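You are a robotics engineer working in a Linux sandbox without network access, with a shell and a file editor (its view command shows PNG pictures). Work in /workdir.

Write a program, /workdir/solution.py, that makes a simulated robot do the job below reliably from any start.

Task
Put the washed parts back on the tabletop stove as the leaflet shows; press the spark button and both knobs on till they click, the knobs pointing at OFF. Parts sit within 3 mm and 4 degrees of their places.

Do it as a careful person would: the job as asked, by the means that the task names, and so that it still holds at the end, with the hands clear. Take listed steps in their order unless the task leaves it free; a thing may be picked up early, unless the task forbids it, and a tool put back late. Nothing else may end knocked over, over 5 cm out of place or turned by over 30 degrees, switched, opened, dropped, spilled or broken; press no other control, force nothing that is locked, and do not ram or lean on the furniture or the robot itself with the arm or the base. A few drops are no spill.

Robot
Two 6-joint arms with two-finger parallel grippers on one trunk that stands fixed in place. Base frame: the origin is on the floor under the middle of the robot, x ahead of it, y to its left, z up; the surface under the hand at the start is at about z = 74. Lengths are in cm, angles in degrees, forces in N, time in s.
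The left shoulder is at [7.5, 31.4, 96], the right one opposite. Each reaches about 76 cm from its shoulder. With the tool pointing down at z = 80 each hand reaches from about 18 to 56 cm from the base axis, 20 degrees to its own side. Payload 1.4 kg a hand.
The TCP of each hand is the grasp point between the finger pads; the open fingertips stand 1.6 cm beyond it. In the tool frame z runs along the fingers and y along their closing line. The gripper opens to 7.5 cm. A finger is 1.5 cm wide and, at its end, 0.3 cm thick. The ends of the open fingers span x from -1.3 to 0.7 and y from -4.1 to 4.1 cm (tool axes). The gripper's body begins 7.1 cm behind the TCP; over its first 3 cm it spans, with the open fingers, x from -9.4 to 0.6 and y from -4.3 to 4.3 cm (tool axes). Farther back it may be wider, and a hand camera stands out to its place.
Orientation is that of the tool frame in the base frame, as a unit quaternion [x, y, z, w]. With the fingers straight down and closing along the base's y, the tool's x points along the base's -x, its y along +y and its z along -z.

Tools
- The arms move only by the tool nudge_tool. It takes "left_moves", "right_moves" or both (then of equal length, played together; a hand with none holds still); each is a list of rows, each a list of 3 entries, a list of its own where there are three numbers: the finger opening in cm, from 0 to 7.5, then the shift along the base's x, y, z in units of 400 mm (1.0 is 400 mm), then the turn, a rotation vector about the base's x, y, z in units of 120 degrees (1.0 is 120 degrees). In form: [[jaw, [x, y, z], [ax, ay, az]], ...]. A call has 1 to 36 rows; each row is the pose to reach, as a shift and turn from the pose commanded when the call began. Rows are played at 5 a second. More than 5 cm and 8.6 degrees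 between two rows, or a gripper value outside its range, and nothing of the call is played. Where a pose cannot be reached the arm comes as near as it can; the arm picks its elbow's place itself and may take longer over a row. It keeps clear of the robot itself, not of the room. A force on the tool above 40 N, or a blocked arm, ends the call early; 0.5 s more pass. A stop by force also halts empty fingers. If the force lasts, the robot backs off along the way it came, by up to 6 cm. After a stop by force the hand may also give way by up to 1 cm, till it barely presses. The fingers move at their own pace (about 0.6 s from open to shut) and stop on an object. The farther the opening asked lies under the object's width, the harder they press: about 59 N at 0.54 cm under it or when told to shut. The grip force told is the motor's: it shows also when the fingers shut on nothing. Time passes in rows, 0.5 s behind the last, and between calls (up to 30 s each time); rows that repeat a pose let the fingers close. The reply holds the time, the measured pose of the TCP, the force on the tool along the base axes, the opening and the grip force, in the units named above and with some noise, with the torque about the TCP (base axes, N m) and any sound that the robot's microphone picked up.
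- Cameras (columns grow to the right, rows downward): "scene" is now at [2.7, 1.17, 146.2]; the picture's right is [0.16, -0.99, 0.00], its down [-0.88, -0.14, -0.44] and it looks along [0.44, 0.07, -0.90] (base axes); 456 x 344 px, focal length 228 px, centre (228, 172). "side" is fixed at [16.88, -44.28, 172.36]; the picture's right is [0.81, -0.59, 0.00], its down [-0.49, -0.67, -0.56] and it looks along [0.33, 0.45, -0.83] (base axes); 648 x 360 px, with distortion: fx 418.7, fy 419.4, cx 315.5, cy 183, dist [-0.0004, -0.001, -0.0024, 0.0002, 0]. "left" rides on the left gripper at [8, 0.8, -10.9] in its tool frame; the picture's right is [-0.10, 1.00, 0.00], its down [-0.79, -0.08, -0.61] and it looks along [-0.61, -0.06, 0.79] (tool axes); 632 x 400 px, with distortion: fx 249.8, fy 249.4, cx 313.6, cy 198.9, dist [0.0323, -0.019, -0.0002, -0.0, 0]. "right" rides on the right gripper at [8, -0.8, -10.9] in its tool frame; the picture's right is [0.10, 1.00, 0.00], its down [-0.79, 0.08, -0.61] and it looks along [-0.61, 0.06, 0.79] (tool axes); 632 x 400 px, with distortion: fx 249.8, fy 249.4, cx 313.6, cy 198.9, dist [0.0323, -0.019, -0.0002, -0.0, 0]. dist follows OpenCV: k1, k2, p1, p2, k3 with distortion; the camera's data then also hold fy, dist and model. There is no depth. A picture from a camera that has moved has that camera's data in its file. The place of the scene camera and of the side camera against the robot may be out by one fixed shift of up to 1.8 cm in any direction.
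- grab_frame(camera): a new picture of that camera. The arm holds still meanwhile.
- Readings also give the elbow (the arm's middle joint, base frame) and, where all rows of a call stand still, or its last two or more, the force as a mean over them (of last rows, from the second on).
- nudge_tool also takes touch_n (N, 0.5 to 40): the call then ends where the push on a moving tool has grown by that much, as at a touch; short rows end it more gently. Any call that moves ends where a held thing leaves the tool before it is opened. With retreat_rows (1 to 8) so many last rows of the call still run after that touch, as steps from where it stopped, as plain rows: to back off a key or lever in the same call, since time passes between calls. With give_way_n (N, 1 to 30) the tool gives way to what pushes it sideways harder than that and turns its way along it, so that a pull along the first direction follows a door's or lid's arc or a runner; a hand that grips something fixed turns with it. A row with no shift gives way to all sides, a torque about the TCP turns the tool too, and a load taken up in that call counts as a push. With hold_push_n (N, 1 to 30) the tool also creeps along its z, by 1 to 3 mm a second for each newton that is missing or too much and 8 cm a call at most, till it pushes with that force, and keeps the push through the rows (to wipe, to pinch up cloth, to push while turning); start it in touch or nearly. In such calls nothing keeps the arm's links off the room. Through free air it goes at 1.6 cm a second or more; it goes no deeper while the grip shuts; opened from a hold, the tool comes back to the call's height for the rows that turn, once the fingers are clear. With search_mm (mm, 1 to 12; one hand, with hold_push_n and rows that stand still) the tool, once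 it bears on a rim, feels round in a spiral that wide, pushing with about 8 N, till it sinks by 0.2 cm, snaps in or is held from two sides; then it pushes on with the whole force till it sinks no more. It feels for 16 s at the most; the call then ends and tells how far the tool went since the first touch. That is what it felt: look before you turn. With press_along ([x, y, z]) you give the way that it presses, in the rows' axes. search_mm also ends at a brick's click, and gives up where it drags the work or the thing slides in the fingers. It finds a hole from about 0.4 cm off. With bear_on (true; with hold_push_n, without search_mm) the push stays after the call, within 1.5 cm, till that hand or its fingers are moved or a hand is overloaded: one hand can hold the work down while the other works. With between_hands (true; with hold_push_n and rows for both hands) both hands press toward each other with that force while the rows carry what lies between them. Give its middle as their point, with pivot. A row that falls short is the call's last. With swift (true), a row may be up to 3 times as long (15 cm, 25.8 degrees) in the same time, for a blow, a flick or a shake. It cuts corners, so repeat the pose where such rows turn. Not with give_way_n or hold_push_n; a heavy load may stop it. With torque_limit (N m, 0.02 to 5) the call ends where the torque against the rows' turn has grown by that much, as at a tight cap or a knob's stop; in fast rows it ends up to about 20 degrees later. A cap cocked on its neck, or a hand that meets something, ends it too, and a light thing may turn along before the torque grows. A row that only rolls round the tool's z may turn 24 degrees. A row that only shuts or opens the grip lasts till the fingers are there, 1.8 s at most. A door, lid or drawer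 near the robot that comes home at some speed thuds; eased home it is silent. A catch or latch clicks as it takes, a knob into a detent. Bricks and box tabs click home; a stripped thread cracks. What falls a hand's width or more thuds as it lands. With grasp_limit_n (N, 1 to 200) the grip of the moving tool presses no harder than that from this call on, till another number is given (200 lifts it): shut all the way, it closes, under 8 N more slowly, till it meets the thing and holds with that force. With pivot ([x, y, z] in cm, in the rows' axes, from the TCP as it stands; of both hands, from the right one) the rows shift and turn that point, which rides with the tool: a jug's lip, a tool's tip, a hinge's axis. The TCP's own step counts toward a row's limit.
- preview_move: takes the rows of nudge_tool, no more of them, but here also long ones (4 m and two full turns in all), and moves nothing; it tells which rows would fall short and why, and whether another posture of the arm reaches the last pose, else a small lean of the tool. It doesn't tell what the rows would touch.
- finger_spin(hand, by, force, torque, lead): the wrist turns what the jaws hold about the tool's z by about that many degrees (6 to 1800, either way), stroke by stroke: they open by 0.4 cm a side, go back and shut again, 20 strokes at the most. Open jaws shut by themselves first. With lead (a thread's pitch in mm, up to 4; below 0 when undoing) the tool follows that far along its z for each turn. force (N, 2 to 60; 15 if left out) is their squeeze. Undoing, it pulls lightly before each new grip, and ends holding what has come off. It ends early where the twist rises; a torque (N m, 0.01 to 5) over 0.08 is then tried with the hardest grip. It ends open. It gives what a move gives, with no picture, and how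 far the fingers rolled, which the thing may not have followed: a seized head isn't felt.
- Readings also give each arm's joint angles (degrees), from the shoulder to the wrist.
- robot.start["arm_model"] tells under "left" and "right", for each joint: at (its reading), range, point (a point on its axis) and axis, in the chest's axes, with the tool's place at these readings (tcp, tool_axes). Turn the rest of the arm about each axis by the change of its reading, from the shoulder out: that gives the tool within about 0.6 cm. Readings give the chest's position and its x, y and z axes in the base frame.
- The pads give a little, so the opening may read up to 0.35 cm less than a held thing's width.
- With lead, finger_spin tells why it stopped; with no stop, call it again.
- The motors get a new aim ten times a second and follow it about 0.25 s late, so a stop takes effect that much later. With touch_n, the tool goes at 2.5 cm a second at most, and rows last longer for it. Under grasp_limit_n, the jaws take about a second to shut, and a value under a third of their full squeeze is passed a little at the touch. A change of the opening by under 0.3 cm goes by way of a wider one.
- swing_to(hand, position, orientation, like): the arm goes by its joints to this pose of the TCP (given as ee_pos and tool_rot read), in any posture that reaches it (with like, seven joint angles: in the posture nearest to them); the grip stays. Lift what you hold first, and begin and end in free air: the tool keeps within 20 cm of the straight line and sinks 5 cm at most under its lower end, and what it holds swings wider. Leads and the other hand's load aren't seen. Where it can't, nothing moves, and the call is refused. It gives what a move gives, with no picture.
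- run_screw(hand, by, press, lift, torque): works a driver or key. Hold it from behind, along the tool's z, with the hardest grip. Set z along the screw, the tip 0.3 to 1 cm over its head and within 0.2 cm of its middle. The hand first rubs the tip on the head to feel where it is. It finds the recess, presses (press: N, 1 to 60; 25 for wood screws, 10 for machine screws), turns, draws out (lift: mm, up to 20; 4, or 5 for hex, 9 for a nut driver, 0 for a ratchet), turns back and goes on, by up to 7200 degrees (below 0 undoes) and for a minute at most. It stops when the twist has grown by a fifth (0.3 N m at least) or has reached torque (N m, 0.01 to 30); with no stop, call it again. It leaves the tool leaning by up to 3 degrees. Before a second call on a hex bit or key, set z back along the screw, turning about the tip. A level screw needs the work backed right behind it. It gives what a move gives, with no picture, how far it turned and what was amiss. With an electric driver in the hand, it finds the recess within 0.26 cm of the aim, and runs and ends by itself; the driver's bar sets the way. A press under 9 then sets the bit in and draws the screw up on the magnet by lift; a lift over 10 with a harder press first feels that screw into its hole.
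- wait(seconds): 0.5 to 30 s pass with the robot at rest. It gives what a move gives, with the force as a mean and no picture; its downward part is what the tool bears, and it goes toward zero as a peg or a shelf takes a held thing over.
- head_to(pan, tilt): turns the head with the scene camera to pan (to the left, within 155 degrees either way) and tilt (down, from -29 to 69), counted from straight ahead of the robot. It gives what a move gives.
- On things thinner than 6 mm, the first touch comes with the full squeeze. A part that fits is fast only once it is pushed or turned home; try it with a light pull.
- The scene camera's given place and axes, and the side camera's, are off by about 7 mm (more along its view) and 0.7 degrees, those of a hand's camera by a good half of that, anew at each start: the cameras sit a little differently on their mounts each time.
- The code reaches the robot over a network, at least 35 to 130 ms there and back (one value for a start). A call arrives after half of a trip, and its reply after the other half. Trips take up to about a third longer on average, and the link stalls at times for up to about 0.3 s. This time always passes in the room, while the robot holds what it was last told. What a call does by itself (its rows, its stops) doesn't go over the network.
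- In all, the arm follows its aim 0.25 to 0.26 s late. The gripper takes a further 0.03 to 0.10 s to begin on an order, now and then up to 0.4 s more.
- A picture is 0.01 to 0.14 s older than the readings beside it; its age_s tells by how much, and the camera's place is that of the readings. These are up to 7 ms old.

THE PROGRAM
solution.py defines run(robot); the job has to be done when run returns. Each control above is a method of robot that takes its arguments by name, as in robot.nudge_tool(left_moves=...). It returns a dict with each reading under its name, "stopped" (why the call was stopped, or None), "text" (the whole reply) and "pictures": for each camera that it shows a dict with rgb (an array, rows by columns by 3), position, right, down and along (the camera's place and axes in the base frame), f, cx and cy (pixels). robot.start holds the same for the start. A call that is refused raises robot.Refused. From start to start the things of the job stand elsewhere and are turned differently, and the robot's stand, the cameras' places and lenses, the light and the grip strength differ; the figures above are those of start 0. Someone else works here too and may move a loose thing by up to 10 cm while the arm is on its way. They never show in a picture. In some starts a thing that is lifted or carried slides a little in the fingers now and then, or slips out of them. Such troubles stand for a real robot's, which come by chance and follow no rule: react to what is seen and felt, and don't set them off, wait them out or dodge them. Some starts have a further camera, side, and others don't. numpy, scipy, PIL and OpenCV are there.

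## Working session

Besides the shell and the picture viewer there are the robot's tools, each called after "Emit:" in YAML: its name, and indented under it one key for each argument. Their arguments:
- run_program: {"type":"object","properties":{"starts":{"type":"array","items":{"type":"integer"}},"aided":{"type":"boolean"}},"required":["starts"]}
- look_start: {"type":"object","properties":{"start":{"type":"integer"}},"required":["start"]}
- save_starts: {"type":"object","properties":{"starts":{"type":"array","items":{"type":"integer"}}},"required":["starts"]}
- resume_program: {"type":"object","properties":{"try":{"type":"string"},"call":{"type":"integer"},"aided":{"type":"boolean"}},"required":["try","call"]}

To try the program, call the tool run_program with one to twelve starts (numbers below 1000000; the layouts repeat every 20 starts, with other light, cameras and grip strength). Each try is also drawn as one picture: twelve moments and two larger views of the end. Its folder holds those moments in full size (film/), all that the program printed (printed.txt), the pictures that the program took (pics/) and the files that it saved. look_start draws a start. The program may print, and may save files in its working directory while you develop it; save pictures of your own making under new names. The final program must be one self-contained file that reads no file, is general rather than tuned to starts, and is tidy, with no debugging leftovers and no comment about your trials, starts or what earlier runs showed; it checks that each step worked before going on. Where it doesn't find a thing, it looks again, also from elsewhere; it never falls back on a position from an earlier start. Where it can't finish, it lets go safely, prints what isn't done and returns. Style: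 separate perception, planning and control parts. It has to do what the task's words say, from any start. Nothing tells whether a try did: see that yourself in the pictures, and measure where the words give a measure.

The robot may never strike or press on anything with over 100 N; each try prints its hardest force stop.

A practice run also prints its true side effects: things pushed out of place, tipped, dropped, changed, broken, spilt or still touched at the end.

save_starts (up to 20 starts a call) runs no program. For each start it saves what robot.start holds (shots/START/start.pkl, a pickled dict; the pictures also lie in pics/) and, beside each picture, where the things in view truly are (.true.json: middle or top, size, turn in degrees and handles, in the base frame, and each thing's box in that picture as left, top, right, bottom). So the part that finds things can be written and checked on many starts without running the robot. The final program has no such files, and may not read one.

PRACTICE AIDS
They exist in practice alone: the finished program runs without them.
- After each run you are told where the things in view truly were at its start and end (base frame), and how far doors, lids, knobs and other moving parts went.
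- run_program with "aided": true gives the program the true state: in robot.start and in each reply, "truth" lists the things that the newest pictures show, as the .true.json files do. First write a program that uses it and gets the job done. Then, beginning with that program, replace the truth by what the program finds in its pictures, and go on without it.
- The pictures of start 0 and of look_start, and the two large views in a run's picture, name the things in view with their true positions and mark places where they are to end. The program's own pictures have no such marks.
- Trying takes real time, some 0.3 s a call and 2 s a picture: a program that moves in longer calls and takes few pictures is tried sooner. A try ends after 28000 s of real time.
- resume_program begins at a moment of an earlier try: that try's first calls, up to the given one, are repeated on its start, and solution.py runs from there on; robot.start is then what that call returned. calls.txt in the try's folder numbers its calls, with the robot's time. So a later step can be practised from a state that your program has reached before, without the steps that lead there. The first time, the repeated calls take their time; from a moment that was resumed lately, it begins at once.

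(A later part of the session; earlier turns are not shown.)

```bash
cd /workdir && cat src/f2_*.py src/g_*.py
```

```text
# ======================================================================================
# Perception: finding things whose place is not known
# ======================================================================================

def scan(view, shape, T, offsets, others=(), count=48):
    """How well the picture bears out the shape at T when it is shifted by each of the offsets."""
    outline = outline_of(view, [(shape, pose())], T, others, count)
    if outline is None:
        return np.zeros(len(offsets))
    points, normal, tone = outline
    to_camera = inverse(view.camera)
    seen = carry(to_camera @ T, points) + (offsets @ to_camera[:3, :3].T)[:, None]
    return view.agreement(view.pixels(seen.astype(np.float32)), normal, tone).mean(1)


def find_large(view, shape, guess, half, sigma, others=()):
    """Fit a large thing that stands within `half` (x, y) of the guess, turned by up to 24 degrees."""
    offsets = grid(*(steps(-h, h, 1.0) for h in half), [0.0])
    trials = [pose(turn(2, yaw) @ guess[:3, :3], guess[:3, 3]) for yaw in range(-24, 25, 3)]
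    scores = np.array([scan(view, shape, T, offsets, others, 100) for T in trials])
    i, j = np.unravel_index(scores.argmax(), scores.shape)
    return search_pose(view, [(shape, pose())], shifted(trials[i], offsets[j]), sigma, others)


def find_stove(view):
    """The stove's pose from the head's picture, whose camera is corrected to see it level."""
    fit = find_large(view, STOVE, upright(45, 5, STOVE_TOP), (22, 35), spread((0.7, 0.7, 2), 1.2))
    if fit.support < 0.6:
        return None
    stove = upright(*fit.pose[:2, 3], STOVE_TOP, yaw_of(fit.pose))
    view.camera = stove @ inverse(fit.pose) @ view.camera
    return stove


def find_boards(view, stove):
    """The draining boards on either side of the stove."""
    green, sigma = view.greenness(), spread((0.3, 0.3, 2), (1, 1, 0.2))
    fits = [find_large(green, BOARD, stove @ upright(0, side * 35, BOARD_TOP - STOVE_TOP), (10, 10), sigma,
                       [(STOVE, stove)]) for side in (1, -1)]
    return [upright(*fit.pose[:2, 3], BOARD_TOP, yaw_of(fit.pose)) for fit in fits if fit.support > 0.45]


def find_leaflets(view, stove):
    """The leaflet, which leans back on its stand behind the stove."""
    guess = stove @ upright(27, 0, TABLE - STOVE_TOP) @ pose(turn(1, -58)) @ upright(15, 0, 0)
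    fit = find_large(view, LEAFLET, guess, (10, 14), spread((0.5, 2, 2), (1, 1, 0.5)), [(STOVE, stove)])
    return [fit.pose] if fit.support > 0.6 else []


class Coverage:
    """Tiles on the table and on the stove's top, and how much each of them needs a look."""

    TILE = STOVE_HALF / [2, 3]

    def __init__(self, stove):
        local = grid(np.arange(-3, 5) + 0.5, np.arange(-10, 10) + 0.5) * self.TILE
        on_stove = (np.abs(local) < STOVE_HALF).all(1)
        self.tiles = carry(stove, np.c_[local, np.where(on_stove, 0, (TABLE + BOARD_TOP) / 2 - STOVE_TOP)])
        beside = (np.abs(local[:, 1]) > 10) & (np.abs(local[:, 1]) < 52) & (local[:, 0] < 27)
        self.need = np.where(beside & ~on_stove, 1.0, 0.2)
        self.cameras = []    # of the looks so far

    def expect(self, points, radius):
        """Something may have come to lie within the radius of one of these points."""
        distance = np.linalg.norm(self.tiles[:, None, :2] - np.reshape(points, (-1, 3))[:, :2], axis=2).min(1)
        self.need = np.maximum(self.need, 0.1 + 2 / (1 + (distance / radius) ** 4))
        self.cameras = []

    def note(self, camera, quality):
        self.need *= 1 - 0.85 * quality
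        self.cameras.append(camera)


def has_colour(view, kind, T, others):
    paint = kind.paint
    face = view.colour(carry(T, circle(*paint.face)), others)
    if not all(low <= ratio <= high for ratio, (low, high) in zip(face[1:] / face[:-1], paint.colour)):
        return False
    return not face.mean() > paint.shade * view.colour(carry(T, circle(kind.radius + 1.2, 0)), others).mean()


def has_spot(view, kind, T, others):
    paint = kind.paint
    if paint.contrast is None:
        return True
    spot, face = (view.colour(carry(T, points), others).mean() for points in ([paint.spot], circle(*paint.face)))
    return paint.contrast[0] < spot / face < paint.contrast[1]


def candidates(view, kind, tiles):
    """The points on these tiles where the picture suggests the outline of a part of this kind."""
    offsets = grid(*(steps(-side / 2, side / 2, 0.4) for side in Coverage.TILE), [0.0])
    scores = np.concatenate([scan(view, kind.foot or kind.shape, pose(position=tile), offsets) for tile in tiles])
    points = (tiles[:, None] + offsets).reshape(-1, 3)
    for _ in range(15):
        best = scores.argmax()
        if scores[best] < 0.45:
            break
        yield points[best]
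        scores[np.linalg.norm(points - points[best], axis=1) < kind.radius] = 0


def guesses(view, scene, kind, tiles):
    """Poses, with their covariances, at which a part of this kind may stand."""
    eye = view.camera[:3, 3]
    for point in candidates(view, kind, tiles):
        guess, covariance = scene.resting(kind, point)
        guess[:3, 3] = eye + (point - eye) * (guess[2, 3] - eye[2]) / (point[2] - eye[2])
        yield guess, covariance
    if scene.approached and scene.approached.kind is kind and kind in scene.missing():
        guess, covariance = raised(scene.goal(scene.approached), 0.4), kind.doubt(10, (1.0, 1.0, 0.5))
        yield search_pose(view, [(kind.shape, pose())], guess, covariance, scene.landmarks()).pose, covariance


def fit_parts(view, kind, guess, covariance, others):
    """The parts of this kind, however turned, that the picture may show near the guess."""
    if not has_colour(view, kind, guess, others):
        return
    if kind.period:
        offsets, covariance[2, 2] = grid(*[steps(-0.5, 0.5, 0.17)] * 2, [0.0]), np.radians(9) ** 2
        trials = [guess @ upright(0, 0, 0, yaw) for yaw in np.arange(0, kind.period, 6 if kind.radius > 4 else 10)]
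        guess = max(trials, key=lambda T: scan(view, kind.shape, T, offsets, count=100).max())
    elif not has_spot(view, kind, guess, others):
        return
    for yaw in range(0, kind.period or 1, 180):
        fit = search_pose(view, [(kind.shape, pose())], guess @ upright(0, 0, 0, yaw), covariance, others, tries=1)
        if fit.support > 0.64 and fit.seen > 25 and all(test(view, kind, fit.pose, others)
                                                        for test in (has_colour, has_spot)):
            edges = kind.shape.facing(carry(inverse(fit.pose), view.camera[:3, 3]))
            shown = view.open_to(carry(inverse(view.camera) @ fit.pose, edges.points),
                                 [(shape, inverse(view.camera) @ T) for shape, T in others]).mean()
            if shown > 0.55:
                yield Part(kind, fit.pose, fit.covariance, fit.support * shown * (fit.seen / kind.radius) ** 0.1)


def has_gone(view, part, others):
    """Whether the picture plainly shows the spot where a loose part was, but not the part."""
    to_camera = inverse(view.camera)
    around = carry(to_camera @ part.pose, circle(part.kind.radius + 0.5, 0.5))
    if (np.linalg.norm(around, axis=1).max() > 40
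            or not view.open_to(around, [(shape, to_camera @ T) for shape, T in others]).all()):
        return False
    offsets = grid(*[steps(-1.0, 1.0, 0.2)] * 2, [0.0])
    scores = scan(view, part.kind.foot or part.kind.shape, part.pose, offsets, others)
    return scores.max() < 0.4 or not has_colour(view, part.kind, shifted(part.pose, offsets[scores.argmax()]), others)


def find_parts(view, scene, kinds, tiles):
    """Add to the scene the parts of these kinds that the picture shows on the tiles."""
    others = scene.landmarks() + [(LEAFLET, T) for T in scene.leaflets]
    for kind in kinds:
        for guess, covariance in guesses(view, scene, kind, tiles):
            for part in fit_parts(view, kind, guess, covariance, others):
                scene.admit(part)


# ======================================================================================
# Planning: grips, viewpoints and routes
# ======================================================================================

HOVER = 5.5          # a hand comes straight down from this height over its work
RELAY_COST = 3.5     # of setting a part down on the way to take it anew


class Relief:
    """The height of whatever stands around, on a grid."""

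    CELL, CORNER, CELLS = 0.2, np.array([-10.0, -95.0]), np.array([600, 950])
    TRUNK = grid(steps(-10, 10.5, 0.4), steps(-38, 38, 0.4), [103.0])

    def __init__(self, bodies):
        self.height = np.full(self.CELLS, TABLE, np.float32)
        for points in [self.TRUNK] + [carry(T, shape.cloud) for shape, T in bodies]:
            np.maximum.at(self.height, self.cells(points), points[:, 2].astype(np.float32))
        self.widened = {}

    def cells(self, points):
        return tuple(np.clip(((points[..., i] - self.CORNER[i]) / self.CELL).astype(np.int32), 0, self.CELLS[i] - 1)
                     for i in (0, 1))

    def under(self, points, margin):
        """The greatest height within the margin around each point."""
        if margin not in self.widened:
            size = 2 * round(margin / self.CELL) + 1
            disc = cv2.getStructuringElement(cv2.MORPH_ELLIPSE, (size, size))
            self.widened[margin] = cv2.dilate(self.height, disc)
        return self.widened[margin][self.cells(points)]

    def shortfall(self, tools, cloud, margin):
        """How far each tool pose must rise to keep the points of the cloud clear."""
        points, room = cloud
        tools, points = tools.astype(np.float32), points.astype(np.float32)
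        placed = points @ tools[..., :3, :3].swapaxes(-1, -2) + tools[..., None, :3, 3]
        return (self.under(placed, margin) + room - placed[..., 2]).max(-1)


def strain(hand, tools):
    """How awkward each pose is for the arm; infinite where it is out of reach."""
    posture = Posture(hand.name, hand.error.reading_for(tools))
    cost = (0.4 * (posture.joints[..., 5] / 90) ** 2 + (np.maximum(12 - posture.leeway, 0) / 10) ** 2
            + (np.maximum(1.2 - posture.slack, 0) / 1.0) ** 2)
    return np.where(posture.possible(2.5, 0.2), cost, np.inf)


def stance_cost(hand, relief, tools, opening, easy_lean):
    """The cost of working at each pose with the fingers open, coming straight down to it."""
    cost = strain(hand, tools) + (np.degrees(np.arccos(np.clip(-tools[..., 2, 2], -1, 1))) / easy_lean) ** 2
    left = np.isfinite(cost)
    if left.any():
        cloud = gripper_cloud(hand.name, opening)
        cost[left] += (0.3 * strain(hand, raised(tools[left], HOVER))
                       + np.where(relief.shortfall(tools[left], cloud, 0.4) > 0, np.inf, 0)
                       + 0.5 * np.clip(relief.shortfall(tools[left], cloud, 1.2), 0, 1))
    return cost


def stances(hand, relief, kind, T, easy_lean, near=None):
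    """For each grip on a part at T: its least cost, and the part's frame turned to suit it."""
    grips, _, shallowness = kind.grips
    frames = T @ kind.turns
    tools = frames @ grips[:, None]
    cost = stance_cost(hand, relief, tools, kind.opening, easy_lean) + 2.0 * shallowness[:, None]
    if near is not None:
        cost += np.linalg.norm(tools[..., :3, :3] - near[:3, :3], axis=(-2, -1))
    return cost.min(1), frames[cost.argmin(1)]


@dataclass
class Move:
    """One carry of a part: `turn @ grip` is the tool in the part's frame, `goal @ grip` in the room."""
    cost: float
    hand: Hand
    part: Part
    turn: np.ndarray
    grip: np.ndarray
    goal: np.ndarray
    place: Place = None    # None if the part is only set down at the goal

    @property
    def pick(self):
        return self.part.pose @ self.turn @ self.grip


def best_move(hands, part, picks, drops):
    """The cheapest carry, from each hand's stances at both of its ends."""
    moves = []
    for hand, (pick_cost, frames), (drop_cost, goals) in zip(hands, picks, drops):
        i = (pick_cost + drop_cost).argmin()
        moves.append(Move(pick_cost[i] + drop_cost[i], hand, part, inverse(part.pose) @ frames[i],
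                          part.kind.grips[0][i], goals[i]))
    return min(moves, key=lambda move: move.cost)


def free_spots(scene, part):
    """Level places on the stove's front and on the boards where the part can be set down."""
    radius = part.kind.radius
    spots = list(carry(scene.stove, grid([-7.5], [-14.5, -4.75, 4.75, 14.5], [0]))) if radius < 3 else []
    for board in scene.boards:
        points = carry(board, grid(*(steps(-half, half, 4.0) for half in BOARD_HALF - radius - 0.5), [0]))
        spots += list(points[(np.abs(carry(inverse(scene.stove), points)[:, :2]) > STOVE_HALF + radius + 2).any(1)])
    return [spot for spot in spots if all(np.hypot(*(spot - p.pose[:3, 3])[:2]) > radius + p.kind.radius + 1.2
                                          for p in scene.parts if p is not part)]


def plan_move(scene, hands, part, place):
    """The next carry on the part's way to its place: straight there, or to where it is taken anew."""
    kind, goal = part.kind, scene.goal(place)
    relief = Relief(scene.obstacles(part))
    picks = [stances(hand, relief, kind, part.pose, 35) for hand in hands]
    drops = [stances(hand, relief, kind, goal, 22) for hand in hands]
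    best = best_move(hands, part, picks, drops)
    best.place = place
    least = RELAY_COST + sum(min(cost.min() for cost, _ in end) for end in (picks, drops))
    if best.cost <= least or not np.isfinite(least):
        return best
    spots = sorted(free_spots(scene, part), key=lambda spot: np.linalg.norm(spot - part.pose[:3, 3])
                   + 1.5 * np.linalg.norm(spot - goal[:3, 3]))
    for tried, spot in enumerate(spots):
        if best.cost < least + 0.15 * tried:
            break
        for yaw in np.arange(0, kind.period or 1, 30):
            relays = [stances(hand, relief, kind, upright(*spot, yaw), 50) for hand in hands]
            move = best_move(hands, part, picks, relays)
            move.cost += RELAY_COST + best_move(hands, part, relays, drops).cost
            best = min(best, move, key=lambda m: m.cost)
    return best


def adjust_move(scene, move):
    """The same carry, planned anew for where the part and the hand are now."""
    hand, part = move.hand, move.part
    relief = Relief(scene.obstacles(part))
    picks = stances(hand, relief, part.kind, part.pose, 35, near=hand.tool)
    adjusted = best_move([hand], part, [picks], [stances(hand, relief, part.kind, move.goal, 22 if move.place else 50)])
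    adjusted.place = move.place
    return adjusted


def drop_frame(scene, hand, goal):
    """The goal's frame, turned to suit the way in which the hand holds its part."""
    kind = hand.part.kind
    relief = Relief(scene.obstacles(hand.part))
    for lift in (0.0, 0.15, 0.3, 0.5):
        frames = raised(goal, lift) @ kind.turns
        cost = stance_cost(hand, relief, frames @ inverse(hand.hold), kind.opening, 50)
        if np.isfinite(cost.min()):
            return frames[cost.argmin()]
    return None


def spare_goal(scene, hand):
    """The nearest free place where the hand can set its part down."""
    for spot in sorted(free_spots(scene, hand.part), key=lambda spot: np.linalg.norm(spot - hand.tool[:3, 3]))[:20]:
        for yaw in np.arange(0, hand.part.kind.period or 1, 30):
            goal = upright(*spot, yaw_of(hand.tool @ hand.hold) + yaw)
            if drop_frame(scene, hand, goal) is not None:
                return goal
    raise Mishap(f'there is no room to set the {hand.part.kind.name} down')


def misfit(part, goal):
    """How far a part is from a goal: to the side, upward, and by its greatest angle."""
    local = inverse(goal) @ part.pose
    yaw = abs(wrap(yaw_of(local), part.kind.period)) if part.kind.period else 0.0
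    return np.hypot(*local[:2, 3]), local[2, 3], max(lean_of(local), yaw)


def viewpoint(scene, hand, target, distance, avoid=()):
    """The cost and the pose of a clear look at a point, from other sides than the cameras in `avoid`."""
    relief, cloud = Relief(scene.obstacles()), gripper_cloud(hand.name, FULL_OPENING)
    rotations = np.array([pointing(yaw, tilt) for yaw in range(0, 360, 15) for tilt in range(-15, 46, 5)])
    sight = rotations @ turn(1, -18)[:, 2]
    ranges = distance * np.array([1.0, 1.2, 1.5])[:, None]
    cameras = target - ranges[..., None] * sight
    tools = pose(rotations, cameras - rotations @ hand.mount[:3, 3])
    ray = target - sight[:, None] * np.arange(4.0, 16.0)[:, None]
    cost = (strain(hand, tools) + 3 * (1 + sight[:, 2]) + 3 * (ranges / distance - 1)
            + 3 * (relief.under(ray, 0.4) > ray[..., 2]).any(1)
            + 0.15 * np.linalg.norm(rotations - hand.tool[:3, :3], axis=(1, 2))
            + np.where(relief.shortfall(tools, cloud, 1.6) > -1.5, np.inf, 0))
    for camera in avoid:
        cost += 3 * np.exp(-np.linalg.norm(cameras - camera[:3, 3], axis=-1) / (0.4 * distance))
    best = np.unravel_index(cost.argmin(), cost.shape)
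    return cost[best], tools[best]


def sight_quality(hand, relief, cameras, points):
    """From 0 to 1: how well the hand's camera at each pose shows each point of a level surface."""
    ray = points - cameras[:, None, :3, 3]
    distance = np.linalg.norm(ray, axis=-1)
    quality = np.minimum(34 / distance, 1) ** 2 * np.clip((-ray[..., 2] / distance - 0.45) / 0.3, 0, 1)
    back = (points + 0.8 * UP)[:, None] - (ray / distance[..., None])[:, :, None] * np.c_[[2.0, 4.5, 7.0, 12.0]]
    return quality * hand.window(ray @ cameras[:, :3, :3]) * (relief.under(back, 0.4) < back[..., 2]).all(-1)


def survey_pose(scene, hand, coverage):
    """The pose from which the hand sees most of what needs a look, and the worth of that look."""
    relief, side = Relief(scene.fixtures()), 1 if hand.name == 'left' else -1
    spots = grid(steps(22, 62, 8), scene.stove[1, 3] + side * steps(0, 48, 8), [88.0, 95.0])
    rotations = np.array([pointing(yaw, tilt) for yaw in range(-90, 91, 30) for tilt in (-15, 0, 15, 30)])
    tools = pose(rotations[:, None], spots).reshape(-1, 4, 4)
    tools = tools[strain(hand, tools) < 1]
    cameras = tools @ hand.mount
    worth = sight_quality(hand, relief, cameras, coverage.tiles) @ coverage.need
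    for camera in coverage.cameras:
        worth *= 1 - 0.8 * np.exp(-np.linalg.norm(cameras[:, :3, 3] - camera[:3, 3], axis=1) / 8)
    worth /= 1 + 0.1 * np.linalg.norm(tools[:, :3, :3] - hand.tool[:3, :3], axis=(1, 2))
    relief, cloud = Relief(scene.obstacles()), gripper_cloud(hand.name, FULL_OPENING)
    for i in np.argsort(-worth):
        if relief.shortfall(tools[i], cloud, 1.6) < -2:
            return worth[i], tools[i]
    return 0.0, None


def between(start, end, shares):
    """Poses on the straight way from one pose to another."""
    return displaced(start, np.outer(shares, displacement(end, start)))


def stride(start, end):
    """The length of a step between poses, a turn of 3 degrees counting as 1 cm."""
    step = displacement(end, start)
    return max(np.linalg.norm(step[3:]), np.degrees(np.linalg.norm(step[:3])) / 3)


def sweep(hand, start, end, pull, lean):
    """Poses from start to end, drawn towards the shoulder and leaning outward on the way."""
    def heading(T):
        out = Posture(hand.name, T).out
        bearing = np.degrees(np.arctan2(out[1], out[0]))
        return bearing + wrap(np.degrees(np.arctan2(-T[0, 1], T[1, 1])) - bearing)

    first, last = heading(start), heading(end)
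    shares = steps(0, 1, 1 / (stride(start, end) + abs(last - first) / 3 + 2 * abs(pull) + lean / 2 + 1))
    unturned = [pose(turn(2, -yaw) @ T[:3, :3], T[:3, 3]) for yaw, T in ((first, start), (last, end))]
    tools = displaced(between(*unturned, shares), np.outer(np.radians(first + shares * (last - first)), np.eye(6)[2]))
    out, bulge = Posture(hand.name, tools).out, np.minimum(4 * np.minimum(shares, 1 - shares), 1)[:, None]
    return displaced(tools, bulge * np.c_[np.radians(lean) * np.cross(out, UP), -pull * out])


def route(scene, hand, end):
    """Stretches of poses that take the hand and its load to `end`: up, across and down."""
    start, relief = hand.tool, Relief(scene.obstacles(hand.part))
    points, room = gripper_cloud(hand.name, round(hand.width * 2 + 0.5) / 2)
    if hand.part:
        load = carry(hand.hold, hand.part.kind.shape.cloud[::3])
        points, room = np.vstack([points, load]), np.r_[room, np.full(len(load), 0.1)]
    for pull, lean in sorted(grid([0, 3, 6, 10, 15, -5, -10], [0, 10, 20]).tolist(), key=lambda d: abs(d[0]) + d[1] / 2):
        tools = sweep(hand, start, end, pull, lean)
        z = tools[:, 2, 3] + np.maximum(relief.shortfall(tools, (points, room + 1.2), 1.6), 0)
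        z = np.minimum(np.maximum.accumulate(z), np.maximum.accumulate(z[::-1])[::-1])
        tools[:, 2, 3] = (z - 1.2 * np.abs(np.subtract.outer(*[np.arange(len(z))] * 2))).max(1)
        legs = [between(start, tools[0], steps(0, 1, 0.2)), tools, between(tools[-1], end, steps(0, 1, 0.2))]
        way = np.concatenate(legs)
        way = way[np.linalg.norm(way - start, axis=(1, 2)) > 2]
        if not len(way) or Posture(hand.name, hand.error.reading_for(way)).possible(0.5, 0.05).all():
            return legs
    raise Mishap(f'the {hand.name} arm has no free way')
```

```bash
cd /workdir && cat src/h_*.py src/i_*.py
```

```text
# ======================================================================================
# Control: moving the arms
# ======================================================================================

PARKED = {'left': pose(pointing(0), (25, 48, 99)), 'right': pose(pointing(0), (25, -48, 99))}


class Driver:
    """Moves the hands to true poses and keeps what is known of them up to date."""

    ROWS = 20    # in one call

    def __init__(self, robot, scene):
        self.robot, self.scene = robot, scene
        self.hands = [Hand(name, robot.start, self.picture(name)) for name in HANDS]
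        self.active = self.hands[0]
        self.trail = []     # where the tool has been since it last showed its load
        self.sounds = []

    def picture(self, camera):
        return self.robot.grab_frame(camera=camera)['pictures'][camera]

    def play(self, hand, readings, **guards):
        """Run through poses as the arm reads them; tells whether it came to their end."""
        for first in range(0, len(readings), self.ROWS):
            batch = readings[first:first + self.ROWS]
            moves = [displacement(T, hand.aim) for T in batch]
            rows = [[hand.jaw, (move[3:] / 40).tolist(), (np.degrees(move[:3]) / 120).tolist()] for move in moves]
            try:
                reply = self.robot.nudge_tool(**{f'{hand.name}_moves': rows}, **guards)
            except self.robot.Refused as refusal:
                raise Mishap(f'a move was refused: {refusal}') from None
            for each in self.hands:
                each.note(reply)
            self.sounds.append(str(reply.get('heard')))
            led = reply['stopped'] or 'hold_push_n' in guards
            hand.aim = between(batch[-1], hand.error.reading, [1.0 if led else 0.35])[0]
            reached = np.argmin([stride(T, hand.error.reading) for T in batch])
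            self.trail = self.trail[-4:] + [T[:3, 3] for T in batch[:reached + 1]]
            if hand.part and (hand.width < 0.25 * hand.part.kind.width or 'left the tool' in str(reply['stopped'])):
                raise Slip(f'the {hand.part.kind.name} has slipped from the fingers')
            if reply['stopped']:
                return False
        return True

    def glide(self, hand, end, pace=2.0, **guards):
        """Go straight to a pose, `pace` cm a row."""
        start, end = hand.aim, hand.error.reading_for(end)
        return self.play(hand, between(start, end, steps(0, 1, pace / (stride(start, end) + 1e-3))[1:]), **guards)

    def settle(self, hand, end):
        """Go to a nearby pose, and go on correcting till the arm has truly come there."""
        for _ in range(4):
            if stride(hand.tool, end) < 0.12 or not self.glide(hand, end):
                break

    def travel(self, hand, end):
        """Go to a pose by a free way, with the other hand out of it."""
        if hand is not self.active:
            self.park(self.active)
            self.active = hand
        rows = []
        for leg in route(self.scene, hand, end):
            way = np.r_[0, np.cumsum([stride(a, b) for a, b in zip(leg, leg[1:])])]
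            if way[-1] > 0.2:
                at = np.interp(steps(0, way[-1], 2.4)[1:], way, np.arange(len(leg)) * (1 - 1e-9))
                rows += rows[-1:] + [between(leg[int(i)], leg[int(i) + 1], [i % 1])[0] for i in at]
        self.play(hand, hand.error.reading_for(np.array(rows or [end])))
        if stride(hand.tool, end) > 1.5:
            raise Mishap(f'the {hand.name} hand did not get through')

    def park(self, hand):
        if stride(hand.tool, PARKED[hand.name]) > 5:
            self.travel(hand, PARKED[hand.name])

    def set_jaws(self, hand, opening):
        hand.jaw = opening
        self.play(hand, [hand.aim] * 3)

    def press(self, hand, force, **search):
        self.play(hand, [hand.aim] * 6, hold_push_n=force, press_along=[0, 0, -1], **search)

    def rise(self, hand, height):
        """Go straight up, as far as the arm can."""
        ends = raised(hand.tool, steps(height, 0, 0.5))
        for end in ends[Posture(hand.name, hand.error.reading_for(ends)).possible(0.5, 0.05)][:1]:
            self.glide(hand, end, 1.3)

    def clicked(self):
        return any(word in sound for sound in self.sounds for word in ('snap', 'click'))

    def look(self, hand, calibrate=False):
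        """A picture from the hand, which also corrects what is known of its pose."""
        picture = self.picture(hand.name)
        if calibrate:
            hand.calibrate(picture)
        view = hand.view(picture)
        hand.sees_stove = hand.locate(view, self.scene)
        return view

    def overlook(self, pan, tilt):
        """A picture from the head."""
        self.robot.head_to(pan=pan, tilt=tilt)
        return View(self.picture('scene'))


# ======================================================================================
# The job: looking round, handling one part, and the whole sequence
# ======================================================================================

class Lookout:
    """Finds the things, and finds them again when they have moved."""

    HEAD_TURNS = ((7, 60), (-8, 56), (22, 56), (7, 68), (7, 48))
    SURE = 1.3    # the merit of a sighting that needs no second look

    def __init__(self, driver):
        self.driver, self.scene = driver, driver.scene
        self.coverage, self.head_turn, self.stove_from_head = None, None, None

    def find_fixtures(self):
        scene = self.scene
        for head_turn in self.HEAD_TURNS:
            view = self.driver.overlook(*head_turn)
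            stove = find_stove(view)
            if stove is None:
                continue
            boards, leaflets = find_boards(view, stove), find_leaflets(view, stove)
            if scene.stove is None or len(boards + leaflets) > len(scene.boards + scene.leaflets):
                scene.stove, scene.boards, scene.leaflets = stove, boards, leaflets
                self.head_turn, self.stove_from_head = head_turn, stove
            if len(scene.boards + scene.leaflets) == 3:
                break
        if scene.stove is None:
            raise Mishap('the stove was not found')
        self.coverage = Coverage(scene.stove)

    def check_stove(self):
        """Follow the stove if the head sees that it has moved."""
        stove = find_stove(self.driver.overlook(*self.head_turn))
        if stove is not None and stride(stove, self.stove_from_head) > 1.0:
            self.scene.move_stove(stove @ inverse(self.stove_from_head))
            self.stove_from_head = stove

    def get_bearings(self, hand):
        """Learn how the hand and its camera sit, from looks at the stove from several sides."""
        side, cameras = 1 if hand.name == 'left' else -1, []
        for target, distance in (((-2, 4 * side, 0), 30), ((-6, 0, 0), 20), ((-4, 9 * side, 0), 20)):
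            _, tool = viewpoint(self.scene, hand, carry(self.scene.stove, target), distance, cameras)
            cameras.append(self.look_from(hand, tool, KINDS, calibrate=True).camera)

    def look_from(self, hand, tool, kinds, calibrate=False):
        hand.jaw = FULL_OPENING
        self.driver.travel(hand, tool)
        view = self.driver.look(hand, calibrate)
        self.take_in(hand, view, kinds)
        return view

    def take_in(self, hand, view, kinds):
        """Search a picture for parts of these kinds."""
        quality = sight_quality(hand, Relief(self.scene.fixtures()), view.camera[None], self.coverage.tiles)[0]
        if quality.max() > 0.15:
            find_parts(view, self.scene, kinds, self.coverage.tiles[quality > 0.15])
        self.coverage.note(view.camera, quality)

    def look_close(self, point, kinds):
        """Look at a point with the hand that sees it best, from a side that is new."""
        options = [(*viewpoint(self.scene, hand, point, 20, self.coverage.cameras[-3:]), hand)
                   for hand in self.driver.hands]
        cost, tool, hand = min(options, key=lambda option: option[0] + (option[2] is not self.driver.active))
        if not np.isfinite(cost):
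            raise Mishap('there is no place to look from')
        return self.look_from(hand, tool, kinds)

    def seek(self, least, hands=None):
        """Look for the missing parts as long as a look is worth this much."""
        while self.scene.missing():
            options = [(*survey_pose(self.scene, hand, self.coverage), hand) for hand in hands or self.driver.hands]
            worth, tool, hand = max(options, key=lambda option: option[0] * (1 + (option[2] is self.driver.active)))
            if worth < least:
                break
            self.look_from(hand, tool, KINDS)

    def lose(self, part, points, radius):
        """Forget a part, which may now lie within the radius of one of the points."""
        self.scene.parts.remove(part)
        self.coverage.expect(points, radius)

    def check_neighbours(self, hand, view, part):
        """Make sure that the other loose parts in a picture are still where they were."""
        for other in [p for p in self.scene.parts if p is not part and not p.place]:
            if has_gone(view, other, self.scene.obstacles(other)):
                self.lose(other, other.pose[:3, 3], 11)
                self.take_in(hand, view, self.scene.missing())

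    def part_for(self, place):
        """The loose part that is to go to the place, looked for all over if need be."""
        scene, goal = self.scene, self.scene.goal(place)
        self.seek(1.5)
        for _ in range(3):
            if not scene.loose(place.kind):
                self.seek(0.3)
            if not scene.loose(place.kind):
                self.coverage = Coverage(scene.stove)
                continue
            part = min(scene.loose(place.kind), key=lambda p: gap_between(p.pose, goal))
            if part.merit >= self.SURE or part.checked:
                return part
            self.lose(part, part.pose[:3, 3], 4)
            self.look_close(part.pose[:3, 3], KINDS)
            for again in scene.parts:
                again.checked |= gap_between(again.pose, part.pose) < 3
        raise Mishap(f'no {place.kind.name} was found')


class Fitter:
    """Takes parts up and puts them down."""

    def __init__(self, driver, lookout):
        self.driver, self.lookout, self.scene = driver, lookout, driver.scene

    def sight(self, hand, part, turn_deg, shift_cm):
        """Measure the part that the hand is about to take."""
        view, kind = self.driver.look(hand), part.kind
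        if not self.scene.track(part, view, kind.doubt(turn_deg, shift_cm), kind.doubt(3, (0.8, 0.8, 0.1))):
            self.lookout.lose(part, part.pose[:3, 3], 11)
            self.lookout.take_in(hand, view, KINDS)
            raise Mishap(f'the {kind.name} is not where it was')
        return view

    def pick(self, move):
        driver, hand, part, kind = self.driver, move.hand, move.part, move.part.kind
        hand.jaw = kind.opening
        driver.travel(hand, raised(move.pick, HOVER))
        view = self.sight(hand, part, 1.5, (0.5, 0.5, 0.2))
        if kind is KNOB and not has_spot(view, kind, part.pose, []):
            raise Doubt(part, 'the knob points another way')
        self.lookout.check_neighbours(hand, view, part)
        move = adjust_move(self.scene, move)
        if not np.isfinite(move.cost):
            raise Mishap(f'the {kind.name} cannot be taken as planned')
        driver.travel(hand, raised(move.pick, kind.height - kind.tips[0] + 0.8))
        self.sight(hand, part, 0.3, 0.1)
        driver.glide(hand, move.pick, 0.5, touch_n=10)
        self.sight(hand, part, 0.3, 0.07)
        if stride(hand.tool, move.pick) > 0.8:
            raise Mishap(f'the fingers did not get round the {kind.name}')
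        if stride(hand.tool, move.pick) > 0.2:
            driver.settle(hand, move.pick)
        part.pose = part.pose @ move.turn
        hold = inverse(hand.tool) @ part.pose
        driver.set_jaws(hand, 0.0)
        if not max(kind.width - 0.5, 0.25 * kind.width) < hand.width < kind.width + 0.4:
            driver.set_jaws(hand, kind.opening)
            raise Doubt(part, f'the fingers did not shut on the {kind.name}')
        hand.part, hand.hold = part, hold
        driver.rise(hand, 2.5)
        self.check_hold(hand, 2.5, (0.08, 0.25, 0.08))

    def check_hold(self, hand, turn_deg=0.3, shift_cm=0.03):
        if not hand.measure_hold(self.driver.look(hand), self.scene, turn_deg, shift_cm):
            raise Mishap(f'the {hand.part.kind.name} is not seen in the fingers')

    def bring(self, hand, goal, height):
        """Carry the held part over a goal; gives the goal's frame, turned to suit the grip."""
        for _ in range(3):
            frame = drop_frame(self.scene, hand, goal)
            if frame is None:
                break
            self.driver.travel(hand, raised(frame, height) @ inverse(hand.hold))
            hand.measure_hold(self.driver.look(hand), self.scene, 0.7, 0.05)
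            if stride(hand.part.pose, raised(frame, height)) < 1.2:
                return frame
        raise Mishap(f'the {hand.part.kind.name} cannot be put down as it is held')

    def line_up(self, hand, frame):
        """Bring the held part to a nearby pose, by sight."""
        for _ in range(3):
            self.driver.glide(hand, raised(frame, 0.2) @ inverse(hand.hold), 1.0)
            self.check_hold(hand)
            if stride(hand.part.pose, raised(frame, 0.2)) < 0.45:
                break
        self.driver.settle(hand, frame @ inverse(hand.hold))

    def seat(self, hand, frame, place, feel):
        """One try at getting the held part home, by feel if it catches; tells whether it went there."""
        def is_down():
            self.check_hold(hand, 0.5, 0.04)
            aside, above, _ = misfit(hand.part, frame)
            return aside < 0.7 and above < (0.7 if place.clicks else 0.3)

        driver = self.driver
        self.line_up(hand, raised(frame, place.depth + 0.4))
        driver.sounds.clear()
        driver.glide(hand, raised(frame, -0.1) @ inverse(hand.hold), 0.3, touch_n=8)
        if not is_down():
            driver.press(hand, 8 if feel else 4, **({'search_mm': 6} if feel else {}))
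            if not is_down():
                return False
        if place.clicks:
            for force in (8, 14, 22):
                if not driver.clicked():
                    driver.press(hand, force)
            driver.glide(hand, frame @ inverse(hand.hold))
        return driver.clicked() or not place.clicks

    def release(self, hand, frame):
        """Let go of the part and draw back; tells whether it is then seen there."""
        part, hand.part = hand.part, None
        part.pose, part.covariance = frame, part.kind.doubt(1.3, 0.12)
        self.driver.set_jaws(hand, part.kind.opening)
        self.driver.rise(hand, HOVER)
        return self.gauge(part, self.driver.look(hand))

    def gauge(self, part, view):
        """Measure a part that has been put down; tells whether the picture shows it."""
        return self.scene.track(part, view, part.kind.doubt(0.7, 0.1), part.kind.doubt(6, 0.6))

    def set_down(self, hand, goal):
        frame = self.bring(hand, goal, 2.0)
        self.driver.glide(hand, raised(frame, -0.1) @ inverse(hand.hold), 0.4, touch_n=8)
        self.release(hand, frame)

    def install(self, hand, place):
        part, goal = hand.part, self.scene.goal(place)
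        self.scene.approached = place
        frame = self.bring(hand, goal, HOVER)
        if not hand.sees_stove:
            raise StoveLost('the stove is not where it was')
        if not any(self.seat(hand, frame, place, feel) for feel in (False, True, True)):
            raise Mishap(f'the {place.name} does not go home')
        seen = self.release(hand, shifted(frame, goal[:3, 3] - frame[:3, 3]))
        self.verify(part, place, seen)
        self.scene.approached = None

    def verify(self, part, place, seen):
        """Count the part as fitted if it sits in the place; a doubt is settled from other sides."""
        part.place = None
        for further_looks in (2, 1, 0):
            aside, above, angle = misfit(part, self.scene.goal(place))
            if seen and aside < 0.22 and abs(above) < 0.25 and angle < 3.0:
                part.place = place
                return
            if further_looks:
                seen = self.gauge(part, self.lookout.look_close(part.pose[:3, 3], ()))
        if not seen:
            self.lookout.lose(part, part.pose[:3, 3], 6)
        raise Mishap(f'the {place.name} does not sit right')


class Job:
    ATTEMPTS = 10    # carries and failed tries for one place

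    def __init__(self, robot):
        self.scene = Scene()
        self.driver = Driver(robot, self.scene)
        self.lookout = Lookout(self.driver)
        self.fitter = Fitter(self.driver, self.lookout)

    def survey(self):
        for hand in self.driver.hands:
            hand.calibrate(self.driver.picture(hand.name))
            self.driver.glide(hand, PARKED[hand.name], 2.8)
        self.lookout.find_fixtures()
        for hand in reversed(self.driver.hands):
            self.persist(self.lookout.get_bearings, hand)
            self.persist(self.lookout.seek, 5.0, [hand])

    def persist(self, step, *arguments):
        """Take a step, and take it again after a mishap; tells whether it worked."""
        for _ in range(3):
            try:
                step(*arguments)
                return True
            except Mishap as mishap:
                self.recover(mishap)
        return False

    def recover(self, mishap):
        """Take note of a lost part, and bring the hand up into free air."""
        print(f'{mishap}; trying again')
        driver, hand = self.driver, self.driver.active
        try:
            if isinstance(mishap, Doubt):
                mishap.part.merit, mishap.part.checked = 0.0, False
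            if isinstance(mishap, Slip):
                part, hand.part = hand.part, None
                self.lookout.lose(part, np.array(driver.trail[-10:]) + hand.tool[:3, :3] @ hand.hold[:3, 3], 8)
                driver.set_jaws(hand, part.kind.opening)
            driver.rise(hand, np.clip(STOVE_TOP + 9 - hand.tool[2, 3], 0.5, 4))
            if isinstance(mishap, StoveLost):
                driver.park(hand)
                self.lookout.check_stove()
        except Slip as slip:
            self.recover(slip)
        except Mishap as further:
            print(further)

    def fill(self, place):
        """Bring a part to the place, by way of other spots if need be."""
        scene, fitter, move, failures = self.scene, self.fitter, None, 0
        for _ in range(self.ATTEMPTS):
            try:
                if not self.driver.active.part:
                    move, failures = plan_move(scene, self.driver.hands, self.lookout.part_for(place), place), 0
                    if not np.isfinite(move.cost):
                        raise Doubt(move.part, f'the {place.kind.name} is out of reach')
                    fitter.pick(move)
                if failures >= 2:
                    fitter.set_down(move.hand, spare_goal(scene, move.hand))
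                elif not move.place:
                    fitter.set_down(move.hand, move.goal)
                else:
                    fitter.install(move.hand, place)
                    return True
            except Mishap as mishap:
                failures += 1
                self.recover(mishap)
        return False

    def inspect(self):
        """Look the stove over; the place of a part that has been disturbed is open again."""
        scene = self.scene
        for side in (1, -1):
            view = self.lookout.look_close(carry(scene.stove, (-2, side * 5, 0)), ())
            for part in [p for p in scene.parts if p.place and not scene.covered(p.place)]:
                if part.place.local[1, 3] * side >= 0:
                    self.fitter.verify(part, part.place, self.fitter.gauge(part, view))

    def assemble(self):
        for _ in range(3):
            if not all(self.fill(place) for place in self.scene.open_places()):
                return
            self.persist(self.inspect)
            if not self.scene.open_places():
                return

    def withdraw(self):
        """Set down whatever is still held, and move the hand clear."""
        hand = self.driver.active
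        if hand.part:
            self.fitter.set_down(hand, spare_goal(self.scene, hand))
        self.driver.park(hand)


def run(robot):
    job = Job(robot)
    try:
        job.survey()
    except Mishap as mishap:
        print(mishap)
    else:
        job.assemble()
        job.persist(job.withdraw)
    undone = [place.name for place in job.scene.open_places()]
    print(f'Not done: {", ".join(undone)}.' if undone else 'All parts are in their places.')
```

```bash
cd /workdir && cat dev/rec.py dev/sf.py dev/ld.py dev/aid.py dev/plan0.py dev/mk.sh dev/base.py; sed -n 55,75p src/c_models.py
```

```text
import pickle,time,traceback,builtins
OUT=open('dev.txt','w',buffering=1)
def say(*a): builtins.print(*a,file=OUT)
def print(*a): builtins.print('[%d]'%len(REC.log),*a); say('!!!!',*a)
class Rec:
    def __init__(s,r):
        s.r=r; s.start=r.start; s.Refused=r.Refused; s.log=[]; s.seen=None; s.add('start',{},r.start)
    def add(s,name,kw,rep):
        d=dict(rep); d['tag']=name; d['kw']=kw
        d['pictures']={c:{k:(cv2.imencode('.png',v)[1] if k=='rgb' else v) for k,v in p.items()} for c,p in (rep.get('pictures') or {}).items()}
        s.log.append(d); s.last=rep; s.t=rep.get('t',getattr(s,'t',0))
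        if name=='grab_frame': s.seen=rep.get('truth')
        if name=='nudge_tool':
            h='left' if 'left_moves' in kw else 'right'; g={k:v for k,v in kw.items() if 'moves' not in k}
            if g or rep['stopped'] or rep.get('heard'): say('   call',len(s.log)-1,h,g,'F',rep[h+'_wrist_force'],'w',rep[h+'_grip_width'],'stopped:',str(rep['stopped'])[:75],'heard',rep.get('heard'))
    def __getattr__(s,name):
        def f(**kw):
            t=time.time(); rep=getattr(s.r,name)(**kw); s.add(name,kw,rep); s.log[-1]['wall']=(t,time.time(),time.process_time()); return rep
        return f
    def save(s): pickle.dump(s.log,open('log.pkl','wb'))
def fmt(d): return '[%4.1f %4.1f %4.1f |%5.2f %5.2f %5.2f]'%(*np.degrees(d[:3]),*d[3:])
def spy(cls,name,show):
    f=getattr(cls,name) if cls else globals()[name]
    def g(*a,**k):
        st=show(*a,**k); next(st); r=f(*a,**k)
        try: st.send(r)
        except StopIteration: pass
        return r
    if cls: setattr(cls,name,g)
    else: globals()[name]=g
_search=search_pose; FITS=[]
def search_pose(*a,**k):
    FITS.append(_search(*a,**k)); del FITS[:-3]; return FITS[-1]
def tru(part):
    c=[t for t in (REC.seen or []) if t['name']==part.kind.name]
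    if not c: return ''
    t=min(c,key=lambda t:np.linalg.norm(np.array(t['centre'])-part.pose[:3,3])); return 'TRUE %s y%s t%s z%s'%(t['centre'][:2],t['yaw'],t['tilt'],t['foot_top_z'][0])
def _loc(hand,view,scene,*a,**k):
    t=hand.tool; r=yield; f=FITS[-1]
    REC.log[-1]['note']=dict(hand=hand.name,camera=view.camera,mount=hand.mount,width=hand.width,stove=scene.stove,boards=scene.boards,leaflets=scene.leaflets,fits=[],things=[(p.kind.name,p.pose,bool(p.place)) for p in scene.parts],tool=hand.tool,hold=hand.hold if hand.part else None)
    say('   pic %d t%.0f %s loc %.2f/%d'%(len(REC.log)-1,REC.t,hand.name[0],f.support,f.seen),fmt(displacement(hand.tool,t)),'' if r else 'DISAGREE' if f.seen>300 else 'no stove')
def _trk(scene,part,view,*a,**k):
    t=part.pose; c=part.covariance; FITS.clear(); r=yield; f,g=FITS[0],FITS[-1]
    REC.log[-1].get('note',{}).get('fits',[]).append((part.kind.name,t,c,a,part.pose,f.support,g.support,g.pose))
    say('     trk %s %.2f,%.2f/%d'%(part.kind.name[-9:],f.support,g.support,f.seen),fmt(displacement(part.pose,t)),'at %.2f %.2f %.2f l%.1f y%.1f'%(*part.pose[:3,3],lean_of(part.pose),yaw_of(part.pose)),tru(part),'' if r else 'NOT THERE')
def _cal(hand,picture):
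    t=hand.mount; r=yield
    say('   calib',hand.name,'sup %.2f'%FITS[-1].support,fmt(displacement(hand.mount,t)))
def _adm(scene,p):
    yield
    if p in scene.parts: say('     admit %s m%.2f at %.1f %.1f %.1f l%.0f'%(p.kind.name,p.merit,*p.pose[:3,3],lean_of(p.pose)),tru(p))
def _plan(scene,hands,part,place):
    m=yield
    say('==',place.name,m.hand.name,'cost %.1f lean %.0f'%(m.cost,180-lean_of(m.pick)),'from',part.pose[:3,3].round(1),'direct' if m.place else m.goal[:3,3].round(1))
def _mis(part,goal):
    r=yield
    say('     misfit %.2f %.2f %.1f'%r)
def _lose(s,part,pts,r):
    say('   LOSE',part.kind.name,part.pose[:3,3].round(1),r); yield
def _jaw(s,hand,o):
    yield
    say('   jaws',o,'->',hand.width)
spy(Hand,'locate',_loc); spy(Scene,'track',_trk); spy(Hand,'calibrate',_cal); spy(Scene,'admit',_adm); spy(None,'plan_move',_plan); spy(None,'misfit',_mis); spy(Lookout,'lose',_lose); spy(Driver,'set_jaws',_jaw)
_run=run
def run(robot):
    global REC
    REC=Rec(robot)
    try: _run(REC)
    except Exception: print(traceback.format_exc()[-500:])
    finally: REC.save()
"""show fits: run k k k ..."""
exec(open('/workdir/dev/ba.py').read()); exec(open('/workdir/dev/aid.py').read())
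def view_of(d):
    n=d['note']; v=View(d['pictures'][n['hand']]); v.camera=n['camera']; v.screens=[(gripper_shape(n['hand'],n['width']),inverse(n['mount']))]; return v
if __name__=='__main__':
    ims=[];lab=[];LL={}; S=int(os.environ.get('S',400))
    for a in sys.argv[1:]:
        if '_' in a: L=load(a); continue
        d=L[int(a)]; v=view_of(d); n=d['note']
        if not n['fits'] or os.environ.get('FULL'):
            ims.append(draw(v,[(STOVE,n['stove'])]+[(BYNAME[a].shape,T) for a,T,_ in n['things']],1)); lab.append(a); continue
        f=n['fits'][-1]; K=BYNAME[f[0]]; T=f[4]; dist=carry(inverse(v.camera),T[:3,3])[2]; r=max(K.radius*1.5,3)*250/dist
        ims.append(cv2.resize(draw(v,[(K.shape,T)],S/2/r,crop=(carry(T,[0,0,K.height/2]),r),gamma=.85),(S,S))); lab.append('%s %.2f'%(a,f[5]))
    mont(ims,min(len(ims),1300//ims[0].shape[1]),'v/a.png',lab)
import pickle,cv2,numpy as np,glob
def load(run):
    L=pickle.load(open(glob.glob(f'/workdir/runs/{run}/log.pkl')[0],'rb'))
    for d in L:
        for c,p in d['pictures'].items(): p['rgb']=cv2.imdecode(p['rgb'],1)
    return L
BYNAME={k.name:k for k in KINDS}
def true_pose(t,boards=()):
    k=BYNAME[t['name']]; c=np.array(t['centre'],float); R=turn(2,t['yaw']+90+(45 if k is SUPPORT else 0))
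    if t['tilt'] and boards:
        B=min(boards,key=lambda B:np.linalg.norm(B[:3,3]-c)); l=carry(inverse(B),c)[:2]; i=np.argmax(np.abs(l)-BOARD_HALF)
        out=B[:3,i]*np.sign(l[i]); R=from_rotvec(np.radians(t['tilt'])*np.cross(UP,out))@R
        return pose(R,c-R[:,2]*k.height/2)
    return pose(R,(c[0],c[1],t['foot_top_z'][0]))
def seed(sc,T,parts=True):
    st=[t for t in T if 'tabletop' in t['name']][0]
    sc.stove=upright(*st['centre'][:2],STOVE_TOP,st['yaw']+90)@upright(-.65,0,0)
    sc.boards=[upright(*t['centre'][:2],BOARD_TOP,t['yaw']+90) for t in T if 'board' in t['name']]
    sc.leaflets=[upright(sc.stove[0,3]+27,sc.stove[1,3],TABLE)@pose(turn(1,-59.5))@upright(15,0,0)]
    if parts: sc.parts=[Part(BYNAME[t['name']],true_pose(t,sc.boards),BYNAME[t['name']].doubt(1+t['tilt']/3,(.2,.2,.1))) for t in T if t['name'] in BYNAME]
exec(open('/workdir/dev/ba.py').read()); exec(open('/workdir/dev/aid.py').read())
import time,json
for n in map(int,sys.argv[1:] or range(20)):
    s=pickle.load(open(f'shots/{n}/start.pkl','rb')); T=json.load(open(f'shots/{n}/pics/000_scene.true.json'))['things']
    sc=Scene(); seed(sc,T); hands=[Hand(h,s,s['pictures'][h]) for h in HANDS]
    for h in hands: h.error.follow(pose(pointing(0),(25,48 if h.name=='left' else -48,100)))
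    print('layout',n,len(sc.parts)); t=time.time(); line=[]
    for place in PLACES:
        ps=[p for p in sc.parts if p.kind is place.kind and not p.place]
        if not ps: line.append(place.name+' MISSING'); continue
        part=min(ps,key=lambda p:gap_between(p.pose,sc.goal(place))); txt=place.name.replace('burner ','').replace('left ','L').replace('right ','R')[:12]+':'
        for k in range(3):
            m=plan_move(sc,hands,part,place)
            if not np.isfinite(m.cost): txt+=' NONE'; part.place=place; part.pose=sc.goal(place); break
            h=m.hand; lean=lambda T:np.degrees(np.arccos(-T[2,2]))
            txt+=' %s%.0f/%.1f'%(h.name[0],lean(m.pick),m.cost)
            try:
                h.width=part.kind.opening
                route(sc,h,raised(m.pick,HOVER)); h.error.follow(h.error.reading_for(m.pick)); h.width=part.kind.width
                h.part=part; h.hold=inverse(m.grip); e=m.goal@m.grip
                route(sc,h,raised(e,HOVER))
            except Mishap: txt+=' NOROUTE'
            h.error.follow(h.error.reading_for(m.goal@m.grip)); h.part=None; part.pose=m.goal
            if m.place: part.place=place; break
            txt+='>(%.0f,%.0f,%.0f)'%tuple(m.goal[:3,3])
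        line.append(txt)
    print('  '+' | '.join(line),'%.1fs'%(time.time()-t),flush=True)
cd /workdir; cat src/*.py dev/rec.py > solution.py; python -c "import ast;ast.parse(open('solution.py').read())"
import numpy as np, cv2, pickle, time
from scipy.spatial.transform import Rotation as Rot

def rz(a):
    c,s=np.cos(np.radians(a)),np.sin(np.radians(a)); return np.array([[c,-s,0],[s,c,0],[0,0,1.]])
def ry(a):
    c,s=np.cos(np.radians(a)),np.sin(np.radians(a)); return np.array([[c,0,s],[0,1,0],[-s,0,c]])
def rx(a):
    c,s=np.cos(np.radians(a)),np.sin(np.radians(a)); return np.array([[1,0,0],[0,c,-s],[0,s,c]])
DOWN=np.diag([-1.,1,-1])
def tool_rot(yaw,tilt=0,roll=0):
    # tilt>0: fingers point outward (camera goes low)
    return rz(yaw)@ry(-tilt)@rx(roll)@DOWN
SH={'left':np.array([6,30.,96]),'right':np.array([6,-30.,96])}
LO=np.array([-148,-88,2,-88,2,-118.]);HI=np.array([148,118,175,88,178,118.])
def ik(hand,p,R):
    W=np.asarray(p)-16.63*R[:,2]-4.4*R[:,0]-SH[hand]
    h=np.arctan2(W[1],W[0]); r=np.hypot(W[0],W[1])
    L=rz(-np.degrees(h))@R
    z=L[:,2]; n=np.hypot(z[0],z[2]); u=np.array([z[0],z[2]])/n
    q5=90+np.degrees(np.arcsin(z[1]))
    pitch=np.degrees(np.arctan2(u[0],u[1]))%360
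    j5=np.array([-u[1],0,u[0]])
    x0=-j5; y0=np.cross(z,x0)
    q6=np.degrees(np.arctan2(L[:,0]@y0,L[:,0]@x0))
    a=np.array([r-2,W[2]])-7.4*u; d=np.hypot(*a)
    l1,l2=26.4,np.hypot(6,24.5)
    c=(d*d-l1*l1-l2*l2)/(2*l1*l2)
    if c>1: return None,l1+l2-d
    e=np.arccos(max(c,-1))
    q2=np.degrees(np.arctan2(a[0],a[1])-np.arctan2(l2*np.sin(e),l1+l2*np.cos(e)))
    q3=np.degrees(e+np.arctan2(6,24.5))
    q4=pitch-q2-q3
    return np.array([np.degrees(h),q2,q3,q4,q5,q6]),l1+l2-d
def ok(hand,p,R,m=0,dm=0):
    q,s=ik(hand,p,R)
    return q is not None and s>dm and (q>LO+m).all() and (q<HI-m).all()

class X:
    def __init__(s,robot):
        s.r=robot; s.last=robot.start; s.log=[]; s.jaw={h:float(min(7.5,robot.start[h+'_grip_width'])) for h in('left','right')}
        s.rec('start',robot.start,{})
    def rec(s,tag,rep,kw):
        d={k:v for k,v in rep.items()}
        d['tag']=tag; d['kw']=kw
        if 'left_ee_pos' in rep: s.last=rep
        d['pictures']={c:{k:(cv2.imencode('.png',v)[1] if k=='rgb' else v) for k,v in p.items()} for c,p in (rep.get('pictures') or {}).items()}
        s.log.append(d); return rep
    def pose(s,h):
        return np.array(s.last[h+'_ee_pos']),Rot.from_quat(s.last[h+'_tool_rot']).as_matrix()
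    def rel(s,h,dp,rv=(0,0,0),jaw=None,step=4.,hold=0,tag='rel',**kw):
        if jaw is not None: s.jaw[h]=jaw
        dp=np.array(dp,float);rv=np.array(rv,float)
        n=int(max(1,np.ceil(np.linalg.norm(dp)/step),np.ceil(np.linalg.norm(rv)/8)))
        rows=[[s.jaw[h],(dp*k/n/40).tolist(),(rv*k/n/120).tolist()] for k in list(range(1,n+1))+[n]*hold]
        return s.rec(tag,s.r.nudge_tool(**{h+'_moves':rows},**kw),dict(kw,h=h,dp=dp,rv=rv,n=n))
    def go(s,h,p,R,tag='go',**kw):
        p0,R0=s.pose(h)
        if not ok(h,p,R): print('not reachable',h,p,ik(h,p,R))
        r=s.rel(h,np.array(p)-p0,Rot.from_matrix(R@R0.T).as_rotvec(degrees=True),tag=tag,**kw)
        p1,R1=s.pose(h)
        print(tag,h,np.round(p,1),'err',np.round(p1-p,2),np.round(Rot.from_matrix(R1@R.T).as_rotvec(degrees=True),1),r['stopped'],list(r['pictures']))
        return r
    def pic(s,c,tag='pic'):
        return s.rec(tag,s.r.grab_frame(camera=c),{})
    def save(s,name='log.pkl'):
        pickle.dump(s.log,open(name,'wb'))
    """Points on the gripper and its camera, with the room that each of them should keep."""
    lens = pose(turn(1, -37.5), (8.0, 0.8 if hand == 'left' else -0.8, -10.9))
    camera = Block(carry(lens, box((-1.1, 1.1), (-1.6, 1.6), (-2.2, 0.0))))
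    stalk = Block(box((0.0, 8.0), (-0.4, 0.4), (-12.4, -11.6)))
    points = np.vstack([solid.surface(1.0) for solid in [*gripper_shape(hand, opening).solids, camera, stalk]])
    points = points[points[:, 2] > -14]
    return points, 0.12 + 0.035 * (1.6 - points[:, 2])


def stove_shape():
    shape = Shape(tone=-1)
    (half_x, half_y), seat = STOVE_HALF, 0.81
    for side, jet in ((1, 1.005), (-1, 0.703)):
        x, y = side * half_x, side * half_y
        shape.line([x, 1 - half_y, 0], [x, half_y - 1, 0], UP, [side, 0, 0], 0.89, 1.0, tone=1, crease=0)
        shape.line([1 - half_x, y, 0], [half_x - 1, y, 0], UP, [0, side, 0], 0.89, 1.0, tone=1, crease=0)
        y = side * SIDE_Y
        shape.lathe([(0, 0, 0), (3, 0, 1), (3, 0.46, 0), (2.79, seat, 0), (0, seat, 0)], (BURNER_X, y))
        shape.lathe([(0, seat, 0), (jet, seat, 1), (jet, 1.7, 0), (jet - 0.17, 2.07, 0), (0, 2.07, 0)],
                    (BURNER_X, y))
        shape.marks += [(-5.13, y + 0.085, 0.72, 1.9), (-6.183, y, 0.6, 0.9),    # OFF and its arrow
```

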